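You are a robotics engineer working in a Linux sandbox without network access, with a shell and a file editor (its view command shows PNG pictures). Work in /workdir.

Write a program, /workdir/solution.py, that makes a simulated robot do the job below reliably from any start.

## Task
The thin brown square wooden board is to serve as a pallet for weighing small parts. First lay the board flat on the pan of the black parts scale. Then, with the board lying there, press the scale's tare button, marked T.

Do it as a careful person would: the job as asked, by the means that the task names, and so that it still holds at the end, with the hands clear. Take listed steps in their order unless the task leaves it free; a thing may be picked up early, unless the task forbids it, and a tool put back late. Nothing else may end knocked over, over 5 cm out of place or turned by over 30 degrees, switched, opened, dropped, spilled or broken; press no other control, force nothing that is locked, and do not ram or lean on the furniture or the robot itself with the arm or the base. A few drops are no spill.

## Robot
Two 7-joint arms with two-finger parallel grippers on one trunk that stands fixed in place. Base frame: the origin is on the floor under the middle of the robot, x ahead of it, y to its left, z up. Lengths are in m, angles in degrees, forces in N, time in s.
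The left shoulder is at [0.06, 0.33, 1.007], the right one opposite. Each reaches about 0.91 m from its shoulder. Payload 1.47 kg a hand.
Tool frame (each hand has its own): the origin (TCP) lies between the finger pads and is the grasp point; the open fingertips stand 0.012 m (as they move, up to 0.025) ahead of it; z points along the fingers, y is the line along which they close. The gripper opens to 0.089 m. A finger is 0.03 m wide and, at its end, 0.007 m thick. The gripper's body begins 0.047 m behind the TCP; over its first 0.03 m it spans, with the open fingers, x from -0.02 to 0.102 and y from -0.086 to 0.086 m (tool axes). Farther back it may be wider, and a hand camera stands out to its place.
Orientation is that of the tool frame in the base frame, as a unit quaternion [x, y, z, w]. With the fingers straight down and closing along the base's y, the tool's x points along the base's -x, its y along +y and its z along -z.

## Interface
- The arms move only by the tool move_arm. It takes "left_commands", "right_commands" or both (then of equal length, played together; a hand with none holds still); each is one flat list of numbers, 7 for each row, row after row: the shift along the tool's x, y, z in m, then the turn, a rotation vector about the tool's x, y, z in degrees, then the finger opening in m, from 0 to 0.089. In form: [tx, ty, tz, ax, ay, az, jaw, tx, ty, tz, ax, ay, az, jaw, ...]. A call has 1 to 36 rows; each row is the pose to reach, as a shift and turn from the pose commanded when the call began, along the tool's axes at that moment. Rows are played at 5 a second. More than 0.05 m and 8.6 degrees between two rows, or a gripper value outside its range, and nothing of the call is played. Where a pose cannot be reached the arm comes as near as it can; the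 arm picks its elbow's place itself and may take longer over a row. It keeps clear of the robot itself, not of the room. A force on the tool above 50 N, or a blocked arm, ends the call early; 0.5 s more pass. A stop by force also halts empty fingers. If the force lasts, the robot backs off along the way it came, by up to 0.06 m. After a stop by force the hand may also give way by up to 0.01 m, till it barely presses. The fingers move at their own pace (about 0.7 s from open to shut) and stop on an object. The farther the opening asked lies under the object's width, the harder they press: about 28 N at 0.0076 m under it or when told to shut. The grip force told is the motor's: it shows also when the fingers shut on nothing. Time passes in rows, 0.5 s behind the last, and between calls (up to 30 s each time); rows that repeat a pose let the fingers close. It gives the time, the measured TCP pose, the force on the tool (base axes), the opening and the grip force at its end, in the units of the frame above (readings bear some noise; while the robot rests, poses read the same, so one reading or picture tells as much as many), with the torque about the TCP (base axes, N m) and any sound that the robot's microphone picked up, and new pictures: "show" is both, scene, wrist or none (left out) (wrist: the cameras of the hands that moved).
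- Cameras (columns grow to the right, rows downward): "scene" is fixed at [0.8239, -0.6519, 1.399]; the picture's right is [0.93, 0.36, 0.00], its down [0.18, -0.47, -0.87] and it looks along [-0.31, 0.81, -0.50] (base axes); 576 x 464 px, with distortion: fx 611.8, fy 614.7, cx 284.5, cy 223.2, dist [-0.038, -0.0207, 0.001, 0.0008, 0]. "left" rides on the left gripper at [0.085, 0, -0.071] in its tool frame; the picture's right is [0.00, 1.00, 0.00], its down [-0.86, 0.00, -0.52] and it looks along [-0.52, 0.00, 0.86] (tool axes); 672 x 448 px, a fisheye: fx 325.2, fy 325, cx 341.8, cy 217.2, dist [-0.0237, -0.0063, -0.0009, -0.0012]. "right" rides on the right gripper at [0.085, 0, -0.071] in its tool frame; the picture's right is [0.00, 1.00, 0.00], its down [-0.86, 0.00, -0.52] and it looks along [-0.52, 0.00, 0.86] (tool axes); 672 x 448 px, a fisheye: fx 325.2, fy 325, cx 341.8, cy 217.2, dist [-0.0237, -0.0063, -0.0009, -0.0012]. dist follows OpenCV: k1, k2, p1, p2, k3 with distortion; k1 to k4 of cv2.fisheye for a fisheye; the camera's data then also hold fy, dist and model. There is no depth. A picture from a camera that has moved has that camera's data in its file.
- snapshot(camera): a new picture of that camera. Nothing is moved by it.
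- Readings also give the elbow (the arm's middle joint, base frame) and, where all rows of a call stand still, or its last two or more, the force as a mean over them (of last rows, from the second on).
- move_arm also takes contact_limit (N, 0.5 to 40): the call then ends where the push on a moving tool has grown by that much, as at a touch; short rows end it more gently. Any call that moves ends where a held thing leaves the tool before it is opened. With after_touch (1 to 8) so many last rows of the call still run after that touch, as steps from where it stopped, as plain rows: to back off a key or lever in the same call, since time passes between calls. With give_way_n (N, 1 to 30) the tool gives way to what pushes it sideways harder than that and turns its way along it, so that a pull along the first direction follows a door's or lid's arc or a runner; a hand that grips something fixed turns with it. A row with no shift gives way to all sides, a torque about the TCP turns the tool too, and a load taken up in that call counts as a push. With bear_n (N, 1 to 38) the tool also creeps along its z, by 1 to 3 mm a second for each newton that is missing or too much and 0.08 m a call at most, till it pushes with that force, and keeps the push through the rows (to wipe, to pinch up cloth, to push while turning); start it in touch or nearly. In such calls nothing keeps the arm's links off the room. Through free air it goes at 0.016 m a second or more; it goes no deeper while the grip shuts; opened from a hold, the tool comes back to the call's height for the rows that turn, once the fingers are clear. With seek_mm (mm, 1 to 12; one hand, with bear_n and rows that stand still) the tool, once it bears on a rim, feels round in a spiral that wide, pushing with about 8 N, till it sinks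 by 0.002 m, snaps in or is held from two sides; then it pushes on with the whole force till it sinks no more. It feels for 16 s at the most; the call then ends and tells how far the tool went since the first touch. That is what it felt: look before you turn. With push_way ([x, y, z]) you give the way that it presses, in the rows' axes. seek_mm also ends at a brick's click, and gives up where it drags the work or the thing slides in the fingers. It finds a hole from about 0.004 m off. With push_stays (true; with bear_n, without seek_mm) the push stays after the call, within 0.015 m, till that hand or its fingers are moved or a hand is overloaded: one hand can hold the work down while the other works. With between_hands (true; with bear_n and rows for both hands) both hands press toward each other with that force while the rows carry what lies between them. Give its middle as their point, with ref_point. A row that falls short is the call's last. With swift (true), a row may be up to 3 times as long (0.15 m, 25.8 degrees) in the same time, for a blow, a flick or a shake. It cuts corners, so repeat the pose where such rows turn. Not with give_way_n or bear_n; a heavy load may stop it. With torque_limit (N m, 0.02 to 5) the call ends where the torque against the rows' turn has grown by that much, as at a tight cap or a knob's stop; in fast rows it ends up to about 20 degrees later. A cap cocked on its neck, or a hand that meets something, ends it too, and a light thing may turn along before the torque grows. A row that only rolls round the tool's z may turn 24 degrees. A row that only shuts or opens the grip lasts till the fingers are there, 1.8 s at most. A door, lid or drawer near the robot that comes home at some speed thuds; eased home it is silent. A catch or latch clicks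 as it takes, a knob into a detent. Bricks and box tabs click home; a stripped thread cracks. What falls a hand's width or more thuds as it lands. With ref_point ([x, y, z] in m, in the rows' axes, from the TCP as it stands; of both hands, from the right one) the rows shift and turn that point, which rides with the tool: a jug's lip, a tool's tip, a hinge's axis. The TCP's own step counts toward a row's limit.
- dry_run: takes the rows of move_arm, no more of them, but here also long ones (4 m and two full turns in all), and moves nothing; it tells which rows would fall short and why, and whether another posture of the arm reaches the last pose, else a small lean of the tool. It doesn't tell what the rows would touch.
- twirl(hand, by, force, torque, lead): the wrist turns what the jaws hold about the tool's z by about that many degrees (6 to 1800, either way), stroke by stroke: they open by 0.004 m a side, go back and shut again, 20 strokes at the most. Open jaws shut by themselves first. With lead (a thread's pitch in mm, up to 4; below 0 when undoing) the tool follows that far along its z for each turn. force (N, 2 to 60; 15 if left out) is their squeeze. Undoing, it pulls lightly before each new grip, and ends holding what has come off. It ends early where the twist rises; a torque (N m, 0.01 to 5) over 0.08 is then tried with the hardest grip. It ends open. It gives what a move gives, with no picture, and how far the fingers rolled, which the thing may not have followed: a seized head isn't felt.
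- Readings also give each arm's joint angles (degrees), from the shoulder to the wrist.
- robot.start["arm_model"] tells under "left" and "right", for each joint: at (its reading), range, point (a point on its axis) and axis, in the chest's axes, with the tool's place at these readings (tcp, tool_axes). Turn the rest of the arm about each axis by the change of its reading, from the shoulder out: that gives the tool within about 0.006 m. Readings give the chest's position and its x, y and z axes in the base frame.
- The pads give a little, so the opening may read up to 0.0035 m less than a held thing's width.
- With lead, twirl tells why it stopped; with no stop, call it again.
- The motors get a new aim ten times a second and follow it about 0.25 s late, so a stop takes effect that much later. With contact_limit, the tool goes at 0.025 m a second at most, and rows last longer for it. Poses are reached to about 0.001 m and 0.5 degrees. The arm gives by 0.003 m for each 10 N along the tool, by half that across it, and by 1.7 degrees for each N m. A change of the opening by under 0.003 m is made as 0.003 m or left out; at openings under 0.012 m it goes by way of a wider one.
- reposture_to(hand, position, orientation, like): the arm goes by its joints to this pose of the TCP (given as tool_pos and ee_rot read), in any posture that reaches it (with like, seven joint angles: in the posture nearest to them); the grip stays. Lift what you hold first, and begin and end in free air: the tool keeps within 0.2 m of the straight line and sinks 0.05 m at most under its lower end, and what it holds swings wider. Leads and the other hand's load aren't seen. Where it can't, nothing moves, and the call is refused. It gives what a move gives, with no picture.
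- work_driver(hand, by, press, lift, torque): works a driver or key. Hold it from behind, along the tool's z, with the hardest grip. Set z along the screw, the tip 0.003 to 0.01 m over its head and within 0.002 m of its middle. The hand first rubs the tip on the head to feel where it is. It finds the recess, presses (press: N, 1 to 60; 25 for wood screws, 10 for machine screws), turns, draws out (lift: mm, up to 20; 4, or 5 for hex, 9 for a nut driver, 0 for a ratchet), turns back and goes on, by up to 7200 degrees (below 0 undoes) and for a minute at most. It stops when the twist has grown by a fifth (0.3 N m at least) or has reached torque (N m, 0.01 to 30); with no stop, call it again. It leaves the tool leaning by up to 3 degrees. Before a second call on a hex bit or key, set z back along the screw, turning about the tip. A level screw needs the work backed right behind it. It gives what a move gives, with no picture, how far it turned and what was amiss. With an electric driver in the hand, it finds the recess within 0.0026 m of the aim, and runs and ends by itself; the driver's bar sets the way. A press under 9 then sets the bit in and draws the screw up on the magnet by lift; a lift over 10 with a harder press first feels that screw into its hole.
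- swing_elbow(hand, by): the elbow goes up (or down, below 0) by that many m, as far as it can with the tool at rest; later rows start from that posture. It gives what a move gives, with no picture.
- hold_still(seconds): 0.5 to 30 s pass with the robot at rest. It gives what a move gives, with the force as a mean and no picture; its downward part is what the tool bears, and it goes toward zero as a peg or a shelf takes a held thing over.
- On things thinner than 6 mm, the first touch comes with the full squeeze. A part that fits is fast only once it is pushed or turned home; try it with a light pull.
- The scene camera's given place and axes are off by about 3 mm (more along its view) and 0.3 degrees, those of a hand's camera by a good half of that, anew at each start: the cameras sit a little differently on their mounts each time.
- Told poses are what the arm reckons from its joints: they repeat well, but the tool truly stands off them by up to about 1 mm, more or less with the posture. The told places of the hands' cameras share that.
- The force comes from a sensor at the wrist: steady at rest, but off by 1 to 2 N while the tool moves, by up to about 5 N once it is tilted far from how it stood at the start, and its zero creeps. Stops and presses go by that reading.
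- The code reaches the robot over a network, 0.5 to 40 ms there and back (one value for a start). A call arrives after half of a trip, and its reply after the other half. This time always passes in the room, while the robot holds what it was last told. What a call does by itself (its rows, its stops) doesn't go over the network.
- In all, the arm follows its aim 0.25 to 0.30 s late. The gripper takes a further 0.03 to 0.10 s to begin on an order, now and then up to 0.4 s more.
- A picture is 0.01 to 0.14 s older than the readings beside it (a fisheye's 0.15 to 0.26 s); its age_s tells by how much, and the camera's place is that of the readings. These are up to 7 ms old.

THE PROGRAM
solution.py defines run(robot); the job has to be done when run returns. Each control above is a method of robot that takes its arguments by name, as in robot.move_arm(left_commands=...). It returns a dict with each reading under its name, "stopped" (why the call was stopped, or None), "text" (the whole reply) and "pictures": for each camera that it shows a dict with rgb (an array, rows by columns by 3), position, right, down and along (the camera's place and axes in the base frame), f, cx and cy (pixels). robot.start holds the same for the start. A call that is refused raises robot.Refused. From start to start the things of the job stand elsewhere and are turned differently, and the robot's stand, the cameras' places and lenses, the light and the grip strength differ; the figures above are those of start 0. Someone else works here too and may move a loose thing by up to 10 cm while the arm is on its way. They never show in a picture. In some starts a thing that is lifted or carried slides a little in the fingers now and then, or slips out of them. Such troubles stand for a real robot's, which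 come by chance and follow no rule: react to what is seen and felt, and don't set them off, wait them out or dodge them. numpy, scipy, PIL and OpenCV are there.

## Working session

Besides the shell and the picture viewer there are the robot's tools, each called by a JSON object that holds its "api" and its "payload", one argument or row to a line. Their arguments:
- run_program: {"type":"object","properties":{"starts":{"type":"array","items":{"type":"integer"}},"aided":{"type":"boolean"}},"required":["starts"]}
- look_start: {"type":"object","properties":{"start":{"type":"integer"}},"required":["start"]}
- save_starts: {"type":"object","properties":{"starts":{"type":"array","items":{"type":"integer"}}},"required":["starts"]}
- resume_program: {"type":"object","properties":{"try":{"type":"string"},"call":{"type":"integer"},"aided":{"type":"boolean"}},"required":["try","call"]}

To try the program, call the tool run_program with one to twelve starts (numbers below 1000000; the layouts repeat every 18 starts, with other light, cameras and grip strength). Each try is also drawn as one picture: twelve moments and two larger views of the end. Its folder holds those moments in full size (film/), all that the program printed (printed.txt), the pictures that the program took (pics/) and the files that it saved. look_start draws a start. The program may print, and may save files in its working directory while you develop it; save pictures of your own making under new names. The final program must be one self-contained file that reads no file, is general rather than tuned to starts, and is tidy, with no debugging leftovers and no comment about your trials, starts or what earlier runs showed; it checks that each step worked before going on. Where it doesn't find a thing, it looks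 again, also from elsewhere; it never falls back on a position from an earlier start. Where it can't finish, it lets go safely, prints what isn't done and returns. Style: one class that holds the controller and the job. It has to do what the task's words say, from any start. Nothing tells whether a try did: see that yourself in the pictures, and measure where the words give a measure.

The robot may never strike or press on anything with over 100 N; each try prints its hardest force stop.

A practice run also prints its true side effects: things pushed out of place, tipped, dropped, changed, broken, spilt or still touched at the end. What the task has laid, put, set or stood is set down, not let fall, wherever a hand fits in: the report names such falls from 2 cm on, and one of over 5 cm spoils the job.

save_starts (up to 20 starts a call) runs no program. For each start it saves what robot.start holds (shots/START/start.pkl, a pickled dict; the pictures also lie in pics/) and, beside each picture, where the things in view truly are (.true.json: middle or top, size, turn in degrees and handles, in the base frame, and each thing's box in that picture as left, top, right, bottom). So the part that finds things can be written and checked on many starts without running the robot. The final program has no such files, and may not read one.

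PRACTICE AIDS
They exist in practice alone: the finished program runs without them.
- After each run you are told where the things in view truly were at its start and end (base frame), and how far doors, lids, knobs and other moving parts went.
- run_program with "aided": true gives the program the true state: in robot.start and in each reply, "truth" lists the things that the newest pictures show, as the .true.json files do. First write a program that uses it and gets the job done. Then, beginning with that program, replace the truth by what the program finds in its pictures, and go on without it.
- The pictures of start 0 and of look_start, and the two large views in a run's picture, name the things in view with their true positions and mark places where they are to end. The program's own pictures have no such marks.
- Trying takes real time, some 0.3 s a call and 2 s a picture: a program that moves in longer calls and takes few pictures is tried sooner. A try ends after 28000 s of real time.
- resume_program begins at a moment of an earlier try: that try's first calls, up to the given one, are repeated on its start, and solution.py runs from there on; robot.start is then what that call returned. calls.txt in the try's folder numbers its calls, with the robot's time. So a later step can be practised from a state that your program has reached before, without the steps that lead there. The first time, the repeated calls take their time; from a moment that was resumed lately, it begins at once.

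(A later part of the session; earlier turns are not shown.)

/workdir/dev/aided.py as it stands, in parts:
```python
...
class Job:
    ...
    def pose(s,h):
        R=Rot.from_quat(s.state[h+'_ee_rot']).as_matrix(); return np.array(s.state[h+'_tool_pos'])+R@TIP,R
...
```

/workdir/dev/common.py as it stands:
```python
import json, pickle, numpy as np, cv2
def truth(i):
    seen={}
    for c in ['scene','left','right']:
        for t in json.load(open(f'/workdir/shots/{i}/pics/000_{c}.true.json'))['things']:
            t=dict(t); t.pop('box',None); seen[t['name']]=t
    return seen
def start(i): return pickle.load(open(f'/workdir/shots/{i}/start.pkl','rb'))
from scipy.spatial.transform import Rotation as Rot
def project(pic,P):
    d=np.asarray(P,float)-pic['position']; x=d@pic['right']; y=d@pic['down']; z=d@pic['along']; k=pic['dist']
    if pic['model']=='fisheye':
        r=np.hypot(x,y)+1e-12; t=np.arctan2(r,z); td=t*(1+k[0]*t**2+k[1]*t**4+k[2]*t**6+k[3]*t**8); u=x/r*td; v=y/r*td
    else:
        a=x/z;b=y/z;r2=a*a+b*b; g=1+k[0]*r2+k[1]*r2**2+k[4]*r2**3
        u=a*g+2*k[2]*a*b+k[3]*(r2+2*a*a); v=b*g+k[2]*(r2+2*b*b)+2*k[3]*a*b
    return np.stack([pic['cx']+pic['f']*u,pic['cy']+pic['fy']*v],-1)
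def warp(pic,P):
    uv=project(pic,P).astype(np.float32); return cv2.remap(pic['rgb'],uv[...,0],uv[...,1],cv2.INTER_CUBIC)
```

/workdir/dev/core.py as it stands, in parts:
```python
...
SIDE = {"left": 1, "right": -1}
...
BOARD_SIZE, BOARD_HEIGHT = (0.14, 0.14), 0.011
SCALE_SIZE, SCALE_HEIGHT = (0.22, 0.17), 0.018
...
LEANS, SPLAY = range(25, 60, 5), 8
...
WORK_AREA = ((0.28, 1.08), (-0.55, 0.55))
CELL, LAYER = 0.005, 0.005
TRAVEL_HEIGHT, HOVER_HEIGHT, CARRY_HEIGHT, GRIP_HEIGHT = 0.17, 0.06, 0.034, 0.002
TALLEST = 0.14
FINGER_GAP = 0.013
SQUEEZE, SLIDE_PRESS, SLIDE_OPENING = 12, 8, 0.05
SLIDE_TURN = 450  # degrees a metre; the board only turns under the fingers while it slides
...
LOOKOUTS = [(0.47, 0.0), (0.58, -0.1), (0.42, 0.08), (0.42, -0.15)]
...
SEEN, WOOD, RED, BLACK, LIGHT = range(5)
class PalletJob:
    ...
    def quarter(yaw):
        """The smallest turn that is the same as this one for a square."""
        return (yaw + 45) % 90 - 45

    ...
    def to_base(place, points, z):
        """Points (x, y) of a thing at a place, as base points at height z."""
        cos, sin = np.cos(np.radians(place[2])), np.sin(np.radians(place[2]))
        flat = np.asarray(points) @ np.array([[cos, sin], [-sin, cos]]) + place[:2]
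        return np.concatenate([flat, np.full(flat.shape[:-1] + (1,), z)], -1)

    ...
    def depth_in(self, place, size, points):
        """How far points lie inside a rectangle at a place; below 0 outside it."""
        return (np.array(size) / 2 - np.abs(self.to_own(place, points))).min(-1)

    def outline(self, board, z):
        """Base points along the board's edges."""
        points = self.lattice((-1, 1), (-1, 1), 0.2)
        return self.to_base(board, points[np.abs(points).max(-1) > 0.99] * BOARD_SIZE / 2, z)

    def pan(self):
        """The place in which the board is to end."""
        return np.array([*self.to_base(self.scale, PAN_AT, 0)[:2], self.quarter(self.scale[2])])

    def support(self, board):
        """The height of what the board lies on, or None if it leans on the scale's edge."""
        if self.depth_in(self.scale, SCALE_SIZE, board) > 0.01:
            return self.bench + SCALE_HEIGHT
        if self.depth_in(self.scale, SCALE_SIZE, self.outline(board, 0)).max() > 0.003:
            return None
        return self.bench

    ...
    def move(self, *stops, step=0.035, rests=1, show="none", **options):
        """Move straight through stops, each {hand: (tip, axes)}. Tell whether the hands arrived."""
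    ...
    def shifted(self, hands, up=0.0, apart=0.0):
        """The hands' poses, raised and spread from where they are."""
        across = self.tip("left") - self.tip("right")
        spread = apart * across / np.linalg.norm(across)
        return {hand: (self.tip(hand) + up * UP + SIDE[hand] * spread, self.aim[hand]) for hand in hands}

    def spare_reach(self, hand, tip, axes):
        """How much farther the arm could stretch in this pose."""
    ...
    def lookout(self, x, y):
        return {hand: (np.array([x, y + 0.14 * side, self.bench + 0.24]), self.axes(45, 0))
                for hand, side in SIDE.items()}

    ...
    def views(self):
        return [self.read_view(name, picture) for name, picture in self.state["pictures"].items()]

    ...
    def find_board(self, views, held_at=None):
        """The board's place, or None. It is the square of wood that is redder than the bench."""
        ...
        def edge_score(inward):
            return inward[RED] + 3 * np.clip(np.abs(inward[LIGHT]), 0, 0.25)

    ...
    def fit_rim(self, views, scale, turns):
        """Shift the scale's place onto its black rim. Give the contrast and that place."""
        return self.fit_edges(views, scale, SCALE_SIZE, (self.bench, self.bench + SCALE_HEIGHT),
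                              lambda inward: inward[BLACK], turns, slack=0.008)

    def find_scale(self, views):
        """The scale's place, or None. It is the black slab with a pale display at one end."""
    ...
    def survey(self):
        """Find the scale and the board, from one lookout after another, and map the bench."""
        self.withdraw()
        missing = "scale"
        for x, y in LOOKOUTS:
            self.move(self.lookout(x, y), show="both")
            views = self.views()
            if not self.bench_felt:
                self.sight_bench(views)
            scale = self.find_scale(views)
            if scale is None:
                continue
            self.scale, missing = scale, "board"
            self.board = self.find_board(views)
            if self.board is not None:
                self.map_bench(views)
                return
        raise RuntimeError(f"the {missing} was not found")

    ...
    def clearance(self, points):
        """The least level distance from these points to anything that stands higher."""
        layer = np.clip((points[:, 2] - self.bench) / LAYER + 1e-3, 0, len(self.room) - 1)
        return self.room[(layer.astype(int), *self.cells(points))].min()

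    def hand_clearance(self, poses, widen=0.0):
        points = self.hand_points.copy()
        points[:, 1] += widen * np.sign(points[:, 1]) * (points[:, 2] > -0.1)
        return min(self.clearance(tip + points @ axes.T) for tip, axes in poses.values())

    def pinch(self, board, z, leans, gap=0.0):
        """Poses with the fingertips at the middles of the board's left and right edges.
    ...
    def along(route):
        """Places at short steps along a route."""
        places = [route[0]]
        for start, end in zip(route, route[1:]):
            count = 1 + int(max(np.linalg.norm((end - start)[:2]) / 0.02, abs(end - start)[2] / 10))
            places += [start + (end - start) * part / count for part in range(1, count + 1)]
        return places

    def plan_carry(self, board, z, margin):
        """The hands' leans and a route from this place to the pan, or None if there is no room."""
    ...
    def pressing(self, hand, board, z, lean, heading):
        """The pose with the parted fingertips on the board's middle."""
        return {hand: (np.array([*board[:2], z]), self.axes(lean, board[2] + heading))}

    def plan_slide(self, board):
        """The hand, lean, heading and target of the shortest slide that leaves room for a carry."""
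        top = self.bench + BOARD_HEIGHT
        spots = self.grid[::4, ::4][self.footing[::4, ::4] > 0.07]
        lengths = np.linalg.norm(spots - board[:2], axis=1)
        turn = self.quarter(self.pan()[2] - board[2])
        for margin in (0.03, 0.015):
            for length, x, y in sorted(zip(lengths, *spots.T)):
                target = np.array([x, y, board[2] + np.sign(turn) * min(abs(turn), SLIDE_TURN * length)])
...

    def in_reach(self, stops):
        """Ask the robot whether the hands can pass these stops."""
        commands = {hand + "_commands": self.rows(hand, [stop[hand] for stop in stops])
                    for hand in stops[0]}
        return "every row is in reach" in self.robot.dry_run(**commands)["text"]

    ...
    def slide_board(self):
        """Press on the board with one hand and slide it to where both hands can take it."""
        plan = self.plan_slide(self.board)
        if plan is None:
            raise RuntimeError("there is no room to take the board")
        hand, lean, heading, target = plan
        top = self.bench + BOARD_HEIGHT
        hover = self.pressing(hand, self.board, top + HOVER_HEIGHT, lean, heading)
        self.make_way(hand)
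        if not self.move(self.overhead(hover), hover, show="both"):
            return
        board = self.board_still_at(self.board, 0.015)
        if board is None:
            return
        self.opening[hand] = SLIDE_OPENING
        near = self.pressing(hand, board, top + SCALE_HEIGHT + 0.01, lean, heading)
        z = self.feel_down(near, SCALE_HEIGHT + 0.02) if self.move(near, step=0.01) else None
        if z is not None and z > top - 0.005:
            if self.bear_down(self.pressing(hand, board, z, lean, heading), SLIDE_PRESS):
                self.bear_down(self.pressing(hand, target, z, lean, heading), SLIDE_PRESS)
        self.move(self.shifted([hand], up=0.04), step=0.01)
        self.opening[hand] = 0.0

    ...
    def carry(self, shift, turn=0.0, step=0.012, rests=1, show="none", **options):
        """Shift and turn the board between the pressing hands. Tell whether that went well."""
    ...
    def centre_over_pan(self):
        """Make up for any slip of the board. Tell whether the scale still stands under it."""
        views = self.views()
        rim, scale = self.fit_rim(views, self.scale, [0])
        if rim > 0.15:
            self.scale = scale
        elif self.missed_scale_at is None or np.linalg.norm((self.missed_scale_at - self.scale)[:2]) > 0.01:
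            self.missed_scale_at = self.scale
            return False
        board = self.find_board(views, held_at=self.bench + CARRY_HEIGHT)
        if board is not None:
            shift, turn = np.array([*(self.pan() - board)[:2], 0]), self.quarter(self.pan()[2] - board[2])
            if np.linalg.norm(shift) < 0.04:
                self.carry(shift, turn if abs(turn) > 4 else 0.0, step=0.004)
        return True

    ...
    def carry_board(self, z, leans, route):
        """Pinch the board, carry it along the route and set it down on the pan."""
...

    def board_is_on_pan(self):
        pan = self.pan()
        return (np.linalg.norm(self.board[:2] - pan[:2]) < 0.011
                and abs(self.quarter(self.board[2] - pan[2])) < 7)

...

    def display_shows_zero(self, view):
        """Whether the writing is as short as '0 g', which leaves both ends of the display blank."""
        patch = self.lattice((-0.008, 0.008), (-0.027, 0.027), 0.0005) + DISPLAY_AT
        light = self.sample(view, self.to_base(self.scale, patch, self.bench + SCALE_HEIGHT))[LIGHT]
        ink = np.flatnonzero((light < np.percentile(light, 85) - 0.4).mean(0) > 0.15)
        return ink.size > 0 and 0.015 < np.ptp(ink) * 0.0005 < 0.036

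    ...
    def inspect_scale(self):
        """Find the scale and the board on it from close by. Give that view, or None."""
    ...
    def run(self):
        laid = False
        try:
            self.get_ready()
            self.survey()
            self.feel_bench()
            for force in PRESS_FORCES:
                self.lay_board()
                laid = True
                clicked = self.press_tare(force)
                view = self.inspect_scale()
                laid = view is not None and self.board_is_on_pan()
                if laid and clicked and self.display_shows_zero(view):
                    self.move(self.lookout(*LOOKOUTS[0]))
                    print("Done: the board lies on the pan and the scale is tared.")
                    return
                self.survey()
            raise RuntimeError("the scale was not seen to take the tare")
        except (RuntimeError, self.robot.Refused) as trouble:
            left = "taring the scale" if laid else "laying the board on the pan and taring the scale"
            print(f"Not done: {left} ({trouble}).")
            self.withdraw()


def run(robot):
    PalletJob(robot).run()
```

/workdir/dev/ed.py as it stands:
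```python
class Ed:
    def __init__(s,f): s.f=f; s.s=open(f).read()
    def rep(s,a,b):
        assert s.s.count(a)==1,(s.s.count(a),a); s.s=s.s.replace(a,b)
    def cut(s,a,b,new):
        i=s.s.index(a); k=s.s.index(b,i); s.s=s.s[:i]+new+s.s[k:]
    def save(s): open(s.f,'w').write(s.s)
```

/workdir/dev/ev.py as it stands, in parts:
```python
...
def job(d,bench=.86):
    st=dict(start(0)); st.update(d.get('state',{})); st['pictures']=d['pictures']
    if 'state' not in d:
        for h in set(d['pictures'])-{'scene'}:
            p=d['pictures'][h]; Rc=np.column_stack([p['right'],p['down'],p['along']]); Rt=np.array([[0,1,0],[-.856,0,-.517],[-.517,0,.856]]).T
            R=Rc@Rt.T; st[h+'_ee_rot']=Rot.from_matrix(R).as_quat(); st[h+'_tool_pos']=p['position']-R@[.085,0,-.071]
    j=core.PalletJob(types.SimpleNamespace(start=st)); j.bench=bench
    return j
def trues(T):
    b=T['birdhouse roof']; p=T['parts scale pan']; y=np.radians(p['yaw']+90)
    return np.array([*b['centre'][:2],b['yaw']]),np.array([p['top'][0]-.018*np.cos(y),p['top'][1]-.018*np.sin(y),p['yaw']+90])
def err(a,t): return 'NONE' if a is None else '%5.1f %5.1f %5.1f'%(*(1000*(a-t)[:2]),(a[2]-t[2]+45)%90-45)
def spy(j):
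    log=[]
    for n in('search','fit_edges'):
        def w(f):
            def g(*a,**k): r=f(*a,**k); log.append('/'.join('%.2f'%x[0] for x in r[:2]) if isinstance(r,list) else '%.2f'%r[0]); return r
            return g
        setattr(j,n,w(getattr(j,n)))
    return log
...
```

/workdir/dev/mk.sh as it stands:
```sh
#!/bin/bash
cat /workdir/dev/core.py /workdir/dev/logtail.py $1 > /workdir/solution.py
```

View /workdir/dev/t.png

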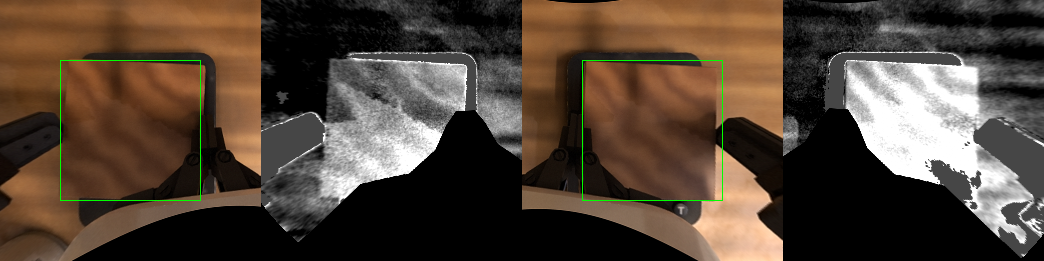

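```bash
cd /workdir/dev; python3 - <<'E'
from ed import Ed
e=Ed('core.py')
e.rep("CELL, LAYER = 0.005, 0.005","CELL, LAYER = 0.005, 0.006")
e.rep("return inward[RED] + 3 * np.clip(np.abs(inward[LIGHT]), 0, 0.25)","return inward[RED] - 0.7 * inward[BLACK] + 3 * np.clip(np.abs(inward[LIGHT]), 0, 0.25)")
e.cut('    def plan_slide(','    def in_reach(','''    def slide_targets(self, board):
        """Where to slide the board, nearest first: to the pan if it lies on the scale, else to
        where it can be carried from."""
        def slid_to(spot):
            turn, most = self.quarter(self.pan()[2] - board[2]), SLIDE_TURN * np.linalg.norm(spot - board[:2])
            return np.array([*spot, board[2] + np.clip(turn, -most, most)])

        if self.lies_on_scale(board):
            yield slid_to(self.pan()[:2])
            return
        spots = self.grid[::4, ::4][self.footing[::4, ::4] > 0.07]
        lengths = np.linalg.norm(spots - board[:2], axis=1)
        spots = spots[np.argsort(lengths)][np.sort(lengths) > 0.03]
        for margin, spot in itertools.product((0.03, 0.015), spots):
            target = slid_to(spot)
            if self.clearance(self.outline(target, self.bench)) < margin:
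                continue
            places = np.array(self.along([board, target]))
            rooms = np.array([self.clearance(self.outline(place, self.bench)) for place in places])
            gone = np.linalg.norm((places - board)[:, :2], axis=1)
            if (np.all(rooms >= np.minimum(0.012, rooms[0] - 0.004 + 0.2 * gone))
                    and self.plan_carry(target, self.bench, margin)):
                yield target

    def plan_slide(self, board, top):
        """The hand, lean, heading and target for a slide, or None if there is no room."""
        for target in self.slide_targets(board):
            options = []
            for hand, heading in itertools.product(SIDE, np.array([0, -20, 20, -40, 40]) - target[2]):
                for lean in LEANS:
                    poses = [self.pressing(hand, place, top, lean, heading)
                             for place in self.along([board, target])]
                    if min(self.spare_reach(hand, *pose[hand]) for pose in poses) > 0.03:
                        room = min(self.hand_clearance(pose, 0.02) for pose in poses)
                        own_side = SIDE[hand] * board[1] > 0
                        options.append((min(room, 0.03) - 1e-4 * lean + 5e-5 * own_side, hand, lean, heading))
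                        break
            best = max(options, key=lambda option: option[0], default=None)
            if best and best[0] > 0:
                return (*best[1:], target)
        return None

''')
e.rep('''    def support(self, board):
        """The height of what the board lies on, or None if it leans on the scale's edge."""
        if self.depth_in(self.scale, SCALE_SIZE, board) > 0.01:''','''    def lies_on_scale(self, board):
        return self.depth_in(self.scale, SCALE_SIZE, board) > 0.005

    def support(self, board):
        """The height of what the board lies on, or None if it leans on the scale's edge."""
        if self.lies_on_scale(board):''')
e.rep('''        plan = self.plan_slide(self.board)
''','''        top = (self.support(self.board) or self.bench) + BOARD_HEIGHT
        plan = self.plan_slide(self.board, top)
''')
e.rep('''        hand, lean, heading, target = plan
        top = self.bench + BOARD_HEIGHT
''','''        hand, lean, heading, target = plan
''')
e.rep('"""Press on the board with one hand and slide it to where both hands can take it."""','"""Press on the board with one hand and slide it to a better place."""')
e.cut('    def board_is_on_pan(','    def display_shows_zero(','''    def board_is_on_pan(self, shift, turn=45):
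        """Whether the board lies within this shift and turn of the pan's middle."""
        off = self.board - self.pan()
        return np.linalg.norm(off[:2]) < shift and abs(self.quarter(off[2])) <= turn

    def lay_board(self):
        """Look and move the board till it is seen to lie on the pan, squarely if it can be."""
        for attempt in range(10):
            inspected = self.lies_on_scale(self.board) and self.inspect_scale() is not None
            if inspected and self.board_is_on_pan(0.01, 7):
                return
            self.move(self.lookout(*LOOKOUTS[0]))
            z = self.support(self.board)
            plan = None if z is None else self.plan_carry(self.board, z, 0.012)
            if inspected and self.board_is_on_pan(PAN_TOLERANCE) and (plan is None or attempt > 5):
                if self.inspect_scale() is not None:
                    return
            elif plan:
                self.carry_board(z, *plan)
            else:
                self.slide_board()
            self.survey()
        raise RuntimeError("the board could not be brought onto the pan")

''')
e.rep("laid = view is not None and self.board_is_on_pan()","laid = view is not None and self.board_is_on_pan(PAN_TOLERANCE + 0.003)")
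e.rep("FINGER_GAP = 0.013","FINGER_GAP, PAN_TOLERANCE = 0.013, 0.016")
e.save()
E
cat > held.py <<'E'
from ev import *
for f in [f for p in sys.argv[1:] for f in sorted(glob.glob('../runs/%s*/v*.pkl'%p))]:
    d=pickle.load(open(f,'rb'))
    if not d['tag'].startswith('carry:'): continue
    j=job(d); b,s=trues(d['truth']); j.scale=s; z=d['truth']['birdhouse roof']['centre'][2]-.0055
    if not(np.hypot(*(b-j.pan())[:2])<.03 and z>.89): continue
    v=[x for x in j.views() if x['name']!='scene']
    log=spy(j); print(f[8:-4],'B',err(j.find_board(v,z),b),*log[:4],'| true off',err(b,j.pan()))
E
python3 held.py 011 012; python3 st.py b 010 011 012
```

```text
011_start26/v26 B   1.0  -3.0   1.0 0.83/0.38 1.37 1.38 | true off  -1.0   2.0   0.0
011_start27/v17 B   1.1   0.1  -0.5 0.69/0.28 1.12 1.17 | true off   1.0  -2.0   0.0
011_start28/v78 B  -2.0  -3.3   2.5 0.64/0.23 0.81 1.17 | true off   1.0   1.0  -1.0
011_start29/v26 B   0.0  -1.0  -0.5 0.82/0.27 1.33 1.33 | true off   2.0   3.0   0.0
011_start30/v26 B   1.0  -1.0   0.5 0.78/0.22 1.37 1.40 | true off   2.0   0.0   0.0
011_start31/v26 B  -1.0   0.0   0.5 0.81/0.31 1.45 1.49 | true off   0.0   2.0   0.0
012_start28/v17 B  -2.0  -2.9   1.5 0.81/0.13 1.26 1.27 | true off   1.0  -1.0  -3.0
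012_start32/v17 B   3.0   1.0  -0.5 0.83/0.24 1.32 1.33 | true off   1.0   2.0   1.0
012_start34/v17 B   0.0  -0.0  -1.0 0.78/0.23 1.13 1.14 | true off   1.0  -4.0   1.0
012_start35/v17 B   0.0  -2.2   1.5 0.89/0.14 1.15 1.16 | true off  -1.0   2.0   1.0
board hover          n=21 mean [ 0.1 -0.7  0.2] rms [1.1 1.4 0.7] worst ('011_start26/v18', [-0.1, -3.0, 0.0]) ('010_start26/v05', [-0.9, -0.0, -2.0])
board hoverP         n= 1 mean [1.7 0.  0. ] rms [1.7 0.  0. ] worst ('010_start22/v33', [1.7, 0.0, 0.0])
board lookP          n=19 mean [ 0.4 -1.9 -0.1] rms [1.3 2.2 0.4] worst ('011_start27/v30', [2.0, -4.0, 0.0]) ('012_start35/v26', [2.0, -3.0, -0.5])
board look_at_buttonP n=14 mean [ 0.6 -0.8 -0.2] rms [1.3 2.2 0.3] worst ('010_start18/v30', [2.1, -3.0, 0.0]) ('010_start18/v34', [2.1, -3.0, 0.0])
board low            n=20 mean [-0.2 -1.4  0.5] rms [1.3 2.1 1.5] worst ('010_start19/v17', [-2.0, -0.5, 4.0]) ('011_start27/v12', [2.7, -2.7, 4.0])
board lowP           n= 1 mean [ 1.5 -0.4  0. ] rms [1.5 0.4 0. ] worst ('010_start22/v36', [1.5, -0.4, 0.0])
board slide_board    n=10 mean [-0.1 -0.2  0. ] rms [1.4 2.  0.3] worst ('011_start28/v32', [-1.4, -2.8, 0.0]) ('011_start28/v41', [-0.8, -2.7, 0.5])
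board survey         n=42 mean [ 1.  -0.6 -0.1] rms [1.7 2.  0.4] worst ('010_start26/v03', [-0.4, -4.2, 0.5]) ('010_start19/v02', [-0.8, 3.9, 0.0])
board surveyP        n=25 mean [ 0.7  0.4 -0.2] rms [1.9 1.8 0.5] worst ('012_start32/v24', [6.0, -1.0, 0.0]) ('010_start22/v31', [4.4, 3.7, 0.5])
```

```bash
cd /workdir/dev; python3 - <<'E'
from ed import Ed
e=Ed('core.py')
e.rep('''            if np.linalg.norm(shift) < 0.04:
                self.carry(shift, turn if abs(turn) > 4 else 0.0, step=0.004)
''','''            if 0.006 < np.linalg.norm(shift) < 0.05 or 5 < abs(turn) < 20:
                self.carry(shift, turn, step=0.004)
''')
e.save()
E
cat > faults.py <<'E'
import os
def MAIN(j):
    k=int(os.getcwd().split('start')[-1]); sc=FAULTS[k]; log=j.robot.log; done=[]
    def once(name,new):
        old=getattr(j,name)
        def g(*a,**kw):
            if name in done: return old(*a,**kw)
            done.append(name); log('FAULT',sc,name); return new(old,*a,**kw)
        setattr(j,name,g)
    if sc[0]=='drop':   # let go at an offset from the pan, from carrying height
        def f(old,*a):
            j.carry(np.array([sc[1],sc[2],0]),sc[3])
            for _ in range(2): j.move(j.shifted(SIDE,apart=.01))
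            return True
        once('centre_over_pan',f)
    if sc[0]=='offpinch':  # pinch off centre
        def f(old,z,leans):
            b=old(z,leans); c=j.to_base(b,(sc[1],0),0); j.move(j.pinch(np.array([c[0],c[1],b[2]]),z+GRIP_HEIGHT,leans,.004)); return b
        once('close_in',f)
    if sc[0]=='empty':
        def f(old,z,leans):
            b=old(z,leans); j.move(j.shifted(SIDE,up=.02)); return b
        once('close_in',f)
    if sc[0]=='scale':
        def f(old,z,leans,route):
            d=np.array([sc[1],sc[2],0]); j.scale=j.scale+d; return old(z,leans,route[:-1]+[route[-1]+d])
        once('carry_board',f)
    if sc[0]=='board':  # belief goes wrong after the hover look
        def f(old,b,lim): return old(b,lim)+np.array([sc[1],sc[2],0])
        once('board_still_at',f)
    j.run()
FAULTS={50:('drop',-.135,0,0),53:('drop',0,-.1,10),52:('drop',-.03,-.04,35),45:('offpinch',.025),43:('empty',),39:('scale',0,-.06),42:('board',.02,.03),51:('offpinch',-.05)}
E
./mk.sh faults.py
cat > lg.sh <<'E'
#!/bin/bash
# condensed log from the fault on
for d in "$@"; do echo "== $d"; sed -n '/FAULT/,$p' /workdir/runs/$d/log.txt | grep -v "sight\|withdraw\|make_way\|find_scale\|every row\| survey:\|lay_board:[0-9]*<run" | sed 's/birdhouse roof//; s/([0-9.]*s)//; s/stopped in row/STOP/; s/the force on the tool changed.*/contact/; s/np.float64//g; s/  */ /g; s/<[a-z_]*:[0-9]*//' | cut -c1-${W:-130} | head -${N:-40}; done
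E
chmod +x lg.sh
```

```text
(no output)
```

{"api": "run_program", "payload": {
  "starts": [50,53,52,45],
  "aided": true
}}

```text
start 50: the program ran to its end; ended at 71 s after 28 calls; force stops 0; side effects: none; picture: runs/013_start50/film.png
truly, at the start (base frame, m): birdhouse roof middle [0.5, 0.061, 0.865], turned 8.0 degrees; parts scale pan top [0.748, 0.13, 0.878], turned -90.0 degrees; parts scale tare button middle [0.644, 0.075, 0.879], slid to -0.0 (shut 0.0, open 0.002); enamel can middle [0.55, 0.29, 0.921], turned -90.0 degrees; wax tin middle [0.49, -0.21, 0.873], turned -90.0 degrees; paint mixer timer middle [0.604, 0.51, 0.91], turned to 0.0 degrees (shut 0.0, open 270.0); paint mixer door middle [0.621, 0.576, 1.121], turned to 0.0 degrees (shut 0.0, open 105.0); parts scale middle [0.73, 0.13, 0.869], turned -90.0 degrees
truly, at the end (base frame, m): birdhouse roof middle [0.61, 0.129, 0.881], turned -1.0 degrees; parts scale pan top [0.748, 0.13, 0.878], turned -90.0 degrees; wax tin middle [0.49, -0.21, 0.873], turned -90.0 degrees; shop rag middle [0.67, -0.349, 0.861], its own corners [[0.539, -0.315, 0.861], [0.54, -0.317, 0.863], [0.775, -0.27, 0.863], [0.775, -0.268, 0.861]], 52% lying open; enamel can middle [0.515, 0.317, 0.921], turned -92.0 degrees; parts scale middle [0.73, 0.13, 0.869], turned -90.0 degrees; wax pad middle [0.49, -0.65, 0.874]
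truly, parts that move: parts scale tare button slides from 0 (shut) to 2 (open) mm: -0 at the start, -0 to -0 on the way, -0 at the end; paint mixer timer turns from 0 (shut) to 270 (open) degrees: 0 at the start, 0 to 0 on the way, 0 at the end; paint mixer door turns from 0 (shut) to 105 (open) degrees: 0 at the start, 0 to 0 on the way, 0 at the end; M14 washer drawer slides from 0 (shut) to 115 (open) mm: 0 at the start, 0 to 0 on the way, 0 at the end; M8 washer drawer slides from 0 (shut) to 115 (open) mm: 0 at the start, 0 to 0 on the way, 0 at the end; 28 mm bearing drawer slides from 0 (shut) to 115 (open) mm: 0 at the start, 0 to 0 on the way, 0 at the end; 19 mm bearing drawer slides from 0 (shut) to 115 (open) mm: 0 at the start, 0 to 0 on the way, 0 at the end; M12 washer drawer slides from 0 (shut) to 115 (open) mm: 0 at the start, 0 to 0 on the way, 0 at the end
Not done: laying the board on the pan and taring the scale (the scale was not found).

start 53: the program ran to its end; ended at 167 s after 73 calls; force stops 0; side effects: none; picture: runs/013_start53/film.png
truly, at the start (base frame, m): birdhouse roof middle [0.487, 0.022, 0.865], turned -71.0 degrees; parts scale pan top [0.748, 0.08, 0.878], turned -90.0 degrees; parts scale tare button middle [0.644, 0.025, 0.879], slid to -0.0 (shut 0.0, open 0.002); enamel can middle [0.55, 0.24, 0.921], turned -90.0 degrees; wax tin middle [0.49, -0.26, 0.873], turned -90.0 degrees; paint mixer timer middle [0.604, 0.46, 0.91], turned to 0.0 degrees (shut 0.0, open 270.0); parts scale middle [0.73, 0.08, 0.869], turned -90.0 degrees
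truly, at the end (base frame, m): birdhouse roof middle [0.749, 0.082, 0.883], turned -88.0 degrees; parts scale pan top [0.748, 0.08, 0.878], turned -90.0 degrees; parts scale tare button middle [0.644, 0.025, 0.879], slid to -0.0 (shut 0.0, open 0.002); enamel can middle [0.55, 0.24, 0.921], turned -90.0 degrees; wax tin middle [0.49, -0.26, 0.873], turned -90.0 degrees; parts scale middle [0.73, 0.08, 0.869], turned -90.0 degrees; paint mixer timer middle [0.604, 0.46, 0.91], turned to 0.0 degrees (shut 0.0, open 270.0); paint mixer door middle [0.621, 0.526, 1.121], turned to 0.0 degrees (shut 0.0, open 105.0); shop rag middle [0.67, -0.399, 0.861], its own corners [[0.539, -0.365, 0.861], [0.54, -0.367, 0.863], [0.775, -0.32, 0.863], [0.775, -0.318, 0.861]], 52% lying open
truly, parts that move: parts scale tare button slides from 0 (shut) to 2 (open) mm: -0 at the start, -0 to 2 on the way, -0 at the end; paint mixer timer turns from 0 (shut) to 270 (open) degrees: 0 at the start, 0 to 0 on the way, 0 at the end; paint mixer door turns from 0 (shut) to 105 (open) degrees: 0 at the start, 0 to 0 on the way, 0 at the end; 16 mm bearing drawer slides from 0 (shut) to 115 (open) mm: 0 at the start, 0 to 0 on the way, 0 at the end; 19 mm bearing drawer slides from 0 (shut) to 115 (open) mm: 0 at the start, 0 to 0 on the way, 0 at the end; M6 washer drawer slides from 0 (shut) to 115 (open) mm: 0 at the start, 0 to 0 on the way, 0 at the end; M6 brass drawer slides from 0 (shut) to 115 (open) mm: 0 at the start, 0 to 0 on the way, 0 at the end; M6 nut drawer slides from 0 (shut) to 115 (open) mm: 0 at the start, 0 to 0 on the way, 0 at the end
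Done: the board lies on the pan and the scale is tared.

start 52: the program ran to its end; ended at 127 s after 54 calls; force stops 0; side effects: none; picture: runs/013_start52/film.png
truly, at the start (base frame, m): birdhouse roof middle [0.491, -0.062, 0.865], turned 142.0 degrees; parts scale pan top [0.748, 0.08, 0.878], turned -90.0 degrees; parts scale tare button middle [0.644, 0.025, 0.879], slid to -0.0 (shut 0.0, open 0.002); enamel can middle [0.55, 0.24, 0.921], turned -90.0 degrees; wax tin middle [0.49, -0.26, 0.873], turned -90.0 degrees; paint mixer timer middle [0.604, 0.46, 0.91], turned to 0.0 degrees (shut 0.0, open 270.0); parts scale middle [0.73, 0.08, 0.869], turned -90.0 degrees; paint mixer door middle [0.621, 0.526, 1.121], turned to 0.0 degrees (shut 0.0, open 105.0); knobs drawer middle [0.616, -0.15, 0.723], slid to 0.0 (shut 0.0, open 0.408)
truly, at the end (base frame, m): birdhouse roof middle [0.749, 0.081, 0.883], turned -180.0 degrees; parts scale pan top [0.748, 0.08, 0.878], turned -90.0 degrees; parts scale tare button middle [0.644, 0.025, 0.879], slid to -0.0 (shut 0.0, open 0.002); enamel can middle [0.55, 0.24, 0.921], turned -90.0 degrees; wax tin middle [0.49, -0.26, 0.873], turned -90.0 degrees; parts scale middle [0.73, 0.08, 0.869], turned -90.0 degrees; paint mixer timer middle [0.604, 0.46, 0.91], turned to 0.0 degrees (shut 0.0, open 270.0); paint mixer door middle [0.621, 0.526, 1.121], turned to 0.0 degrees (shut 0.0, open 105.0); shop rag middle [0.67, -0.399, 0.861], its own corners [[0.538, -0.365, 0.861], [0.54, -0.367, 0.863], [0.775, -0.32, 0.863], [0.774, -0.318, 0.861]], 52% lying open
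truly, parts that move: parts scale tare button slides from 0 (shut) to 2 (open) mm: -0 at the start, -0 to 2 on the way, -0 at the end; paint mixer timer turns from 0 (shut) to 270 (open) degrees: 0 at the start, 0 to 0 on the way, 0 at the end; paint mixer door turns from 0 (shut) to 105 (open) degrees: 0 at the start, 0 to 0 on the way, 0 at the end; knobs drawer slides from 0 (shut) to 408 (open) mm: 0 at the start, 0 to 0 on the way, 0 at the end; 16 mm bearing drawer slides from 0 (shut) to 115 (open) mm: 0 at the start, 0 to 0 on the way, 0 at the end; M6 washer drawer slides from 0 (shut) to 115 (open) mm: 0 at the start, 0 to 0 on the way, 0 at the end; 19 mm bearing drawer slides from 0 (shut) to 115 (open) mm: 0 at the start, 0 to 0 on the way, 0 at the end; M12 washer drawer slides from 0 (shut) to 115 (open) mm: 0 at the start, 0 to 0 on the way, 0 at the end
Done: the board lies on the pan and the scale is tared.

start 45: the program ran to its end; ended at 84 s after 35 calls; force stops 0; side effects: none; picture: runs/013_start45/film.png
truly, at the start (base frame, m): birdhouse roof middle [0.465, 0.021, 0.865], turned -56.0 degrees; parts scale pan top [0.748, 0.08, 0.878], turned -90.0 degrees; parts scale tare button middle [0.644, 0.025, 0.879], slid to -0.0 (shut 0.0, open 0.002); wax tin middle [0.49, -0.26, 0.873], turned -90.0 degrees; enamel can middle [0.55, 0.24, 0.921], turned -90.0 degrees; knobs drawer middle [0.616, -0.15, 0.723], slid to 0.0 (shut 0.0, open 0.408); paint mixer timer middle [0.604, 0.46, 0.91], turned to 0.0 degrees (shut 0.0, open 270.0); paint mixer door middle [0.621, 0.526, 1.121], turned to 0.0 degrees (shut 0.0, open 105.0)
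truly, at the end (base frame, m): birdhouse roof middle [0.746, 0.082, 0.883], turned -90.0 degrees; parts scale pan top [0.748, 0.08, 0.878], turned -90.0 degrees; parts scale tare button middle [0.644, 0.025, 0.879], slid to -0.0 (shut 0.0, open 0.002); enamel can middle [0.55, 0.24, 0.921], turned -90.0 degrees; wax tin middle [0.49, -0.26, 0.873], turned -90.0 degrees; parts scale middle [0.73, 0.08, 0.869], turned -90.0 degrees; paint mixer timer middle [0.604, 0.46, 0.91], turned to 0.0 degrees (shut 0.0, open 270.0); paint mixer door middle [0.621, 0.526, 1.121], turned to 0.0 degrees (shut 0.0, open 105.0); shop rag middle [0.67, -0.399, 0.861], its own corners [[0.538, -0.365, 0.861], [0.54, -0.367, 0.863], [0.775, -0.32, 0.863], [0.774, -0.318, 0.861]], 52% lying open; knobs drawer middle [0.616, -0.15, 0.723], slid to 0.0 (shut 0.0, open 0.408)
truly, parts that move: parts scale tare button slides from 0 (shut) to 2 (open) mm: -0 at the start, -0 to 2 on the way, -0 at the end; knobs drawer slides from 0 (shut) to 408 (open) mm: 0 at the start, 0 to 0 on the way, 0 at the end; paint mixer timer turns from 0 (shut) to 270 (open) degrees: 0 at the start, 0 to 0 on the way, 0 at the end; paint mixer door turns from 0 (shut) to 105 (open) degrees: 0 at the start, 0 to 0 on the way, 0 at the end; shims drawer slides from 0 (shut) to 408 (open) mm: 0 at the start, 0 to 0 on the way, 0 at the end; bits drawer slides from 0 (shut) to 408 (open) mm: 0 at the start, 0 to 0 on the way, 0 at the end; 22 mm bearing drawer slides from 0 (shut) to 115 (open) mm: 0 at the start, 0 to 0 on the way, 0 at the end; M10 washer drawer slides from 0 (shut) to 115 (open) mm: 0 at the start, 0 to 0 on the way, 0 at the end
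Done: the board lies on the pan and the scale is tared.
```

```bash
cd /workdir/dev; N=22 ./lg.sh 013_start50; N=200 ./lg.sh 013_start53 013_start45 | grep -v "close_in:65[0-9]\|set_down:7[01][0-9] .*F\[0 0 0\]" | grep "==\|TRUTH\|plan_\|find_board\|dry\|centre\|STOP" | head -60
```

```text
== 013_start50
FAULT ('drop', -0.135, 0, 0) centre_over_pan
19 carry:654 t50 l[603 204 902] r[605 55 894] F[ 3 11 6] F[ 1 -14 -1] 
 TRUTH [0.748 0.133 0.899] -> [0.614 0.13 0.901] 0.0 0.0
 TRUTH enamel can [0.55 0.29 0.921] -> [0.526 0.299 0.921] -90.0 -98.0
20 carry_board:729 t51 l[602 205 901] r[602 55 896] F[2 1 4] F[ 0 -4 0] 
21 carry_board:729 t52 l[601 212 902] r[601 48 897] F[ 2 -3 4] F[ 0 -1 0] 
 TRUTH [0.612 0.13 0.902] -> [0.61 0.129 0.881] -1.0 -1.0
 TRUTH enamel can [0.524 0.301 0.921] -> [0.522 0.306 0.921] -98.0 -96.0
22 set_down:719 t54 l[601 220 902] r[601 39 897] F[ 3 -3 4] F[ 0 -1 0] 
 TRUTH enamel can [0.522 0.306 0.921] -> [0.519 0.311 0.921] -96.0 -95.0
23 set_down:719 t55 l[601 228 902] r[601 31 897] F[ 2 -3 3] F[ 0 -1 0] 
 TRUTH enamel can [0.519 0.311 0.921] -> [0.516 0.316 0.921] -95.0 -93.0
== 013_start53
FAULT ('drop', 0, -0.1, 10) centre_over_pan
 TRUTH [0.749 0.081 0.899] -> [ 0.751 -0.018 0.899] -89.0 -80.0
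 TRUTH [ 0.751 -0.018 0.899] -> [ 0.748 -0.017 0.9 ] -80.0 -80.0
 TRUTH [ 0.748 -0.017 0.9 ] -> [ 0.746 -0.02 0.881] -80.0 -80.0
 TRUTH [ 0.746 -0.02 0.881] -> [ 0.746 -0.024 0.88 ] -80.0 -82.0
 TRUTH [ 0.746 -0.024 0.88 ] -> [ 0.745 -0.027 0.88 ] -82.0 -83.0
 TRUTH [ 0.745 -0.027 0.88 ] -> [ 0.744 -0.031 0.879] -83.0 -86.0
 TRUTH [ 0.744 -0.031 0.879] -> [ 0.743 -0.036 0.878] -86.0 -89.0
 find_board [ 0.748 -0.031 -1. ] err [5.1 4.8] -2.0 
 TRUTH [ 0.743 -0.036 0.878] -> [ 0.742 -0.04 0.878] -89.0 -90.0
 plan_slide ('left', 30, (-40.5), ([ 0.7 , -0.15, 0.5 ])) 
 find_board [ 0.744 -0.039 -2. ] err [1.5 4. ] -2.0 
31 feel_down:232 t73 l[744 -39 885] F[0 0 1] STOP 7 (left hand): contact
 TRUTH [ 0.742 -0.043 0.877] -> [ 0.746 -0.047 0.875] -90.0 -90.0
 TRUTH [ 0.746 -0.047 0.875] -> [ 0.748 -0.049 0.872] -90.0 -90.0
 TRUTH [ 0.748 -0.049 0.872] -> [ 0.729 -0.121 0.865] -90.0 -91.0
 find_board [ 0.73 -0.121 -1. ] err [ 2. -2.1] 0.0 
 plan_slide ('right', 25, (-1.0), ([ 0.7 , -0.15, 1. ])) 
 find_board [ 0.729 -0.12 -1.5 ] err [ 1. -1.1] -0.5 
42 feel_down:232 t99 r[ 729 -120 870] F[0 0 1] STOP 10 (right hand): contact
 TRUTH [ 0.729 -0.119 0.865] -> [ 0.701 -0.148 0.865] -91.0 -89.0
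 find_board [ 0.705 -0.149 0.5 ] err [6.1 0.4] -1.5 
 find_board [ 0.701 -0.151 1.5 ] err [ 1.9 -2. ] -0.5 
 find_board [ 0.7 -0.152 1. ] err [ 1.1 -3. ] -1.0 
 TRUTH [ 0.699 -0.149 0.865] -> [ 0.702 -0.152 0.865] -88.0 -89.0
 TRUTH [ 0.702 -0.152 0.865] -> [ 0.702 -0.152 0.898] -89.0 -90.0
 TRUTH [ 0.702 -0.152 0.898] -> [ 0.726 -0.034 0.899] -90.0 -89.0
 TRUTH [ 0.726 -0.034 0.899] -> [0.749 0.082 0.899] -89.0 -88.0
 find_board [0.751 0.081 2. ] err [ 2. -1.] 0.0 
 centre_over_pan True 
 TRUTH [0.749 0.082 0.899] -> [0.749 0.082 0.887] -88.0 -88.0
60 carry:654 t138 l[740 159 881] r[744 6 881] F[0 1 0] F[ 0 -1 0] STOP 10 (right hand): contact
 TRUTH [0.749 0.082 0.887] -> [0.75 0.082 0.883] -88.0 -88.0
 find_board [0.752 0.08 1.5 ] err [ 3.2 -1.9] -0.5 
 find_board [0.751 0.081 1.5 ] err [ 2.1 -1.1] -0.5 
68 feel_down:232 t158 r[646 24 880] F[0 0 2] STOP 6 (right hand): contact
 find_board [0.751 0.081 1.5 ] err [ 2.1 -1.1] -0.5 
== 013_start45
 find_board [ 0.466 0.021 33.5 ] err [1.4 0.4] -0.5 
 find_board [ 0.466 0.022 34.5 ] err [1.4 0.7] 0.5 
 TRUTH [0.467 0.019 0.865] -> [0.467 0.02 0.898] -57.0 -57.0
 TRUTH [0.467 0.02 0.898] -> [ 0.663 -0.019 0.899] -57.0 -90.0
 TRUTH [ 0.663 -0.019 0.899] -> [0.725 0.081 0.899] -90.0 -90.0
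 find_board [0.727 0.08 1. ] err [ 2. -1.] 1.0 
 TRUTH [0.725 0.081 0.899] -> [0.747 0.082 0.899] -90.0 -90.0
 centre_over_pan True 
 TRUTH [0.747 0.082 0.899] -> [0.746 0.082 0.887] -90.0 -90.0
22 carry:654 t55 l[763 158 880] r[763 6 881] F[0 1 0] F[-1 -2 -1] STOP 9 (left hand): contact
 TRUTH [0.746 0.082 0.887] -> [0.746 0.082 0.883] -90.0 -90.0
 find_board [0.748 0.083 0.5 ] err [2. 1.] 0.5 
 find_board [0.747 0.082 0. ] err [ 1. -0.] 0.0 
30 feel_down:232 t75 r[645 25 879] F[0 0 1] STOP 5 (right hand): contact
 find_board [0.747 0.082 0. ] err [ 1.1 -0. ] 0.0 
```

```bash
cd /workdir/dev; python3 - <<'E'
from ed import Ed
e=Ed('core.py')
e.rep('''            scale = self.find_scale(views)
            if scale is None:
                continue
''','''            scale = self.find_scale(views)
            if scale is None and self.scale is not None:  # the board may cover the display
                rim, scale = self.fit_rim(views, self.scale, [0])
                scale = scale if rim > 0.18 else None
            if scale is None:
                continue
''')
e.save()
e=Ed('faults.py'); e.rep("50:('drop',-.135,0,0)","50:('drop',-.135,-.06,0)"); e.save()
E
./mk.sh faults.py; python3 - <<'E'
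from ev import *
for f in sorted(glob.glob('../runs/013_start50/v2[5-9].pkl')):
    d=pickle.load(open(f,'rb')); j=job(d); b,s=trues(d['truth']); j.scale=s; v=j.views(); c,p=j.fit_rim(v,s,[0]); print(round(c,2),err(p,s),err(j.find_board(v),b))
E
```

```text
0.3  -2.0   2.0   0.0  10.1   0.0   1.0
0.35  -2.0  -1.0   0.0   2.0  -2.0   1.5
0.26  -1.0   8.0   0.0  13.9  -1.0  -1.0
0.2  -5.0   1.0   0.0  11.1   0.0   1.5
```

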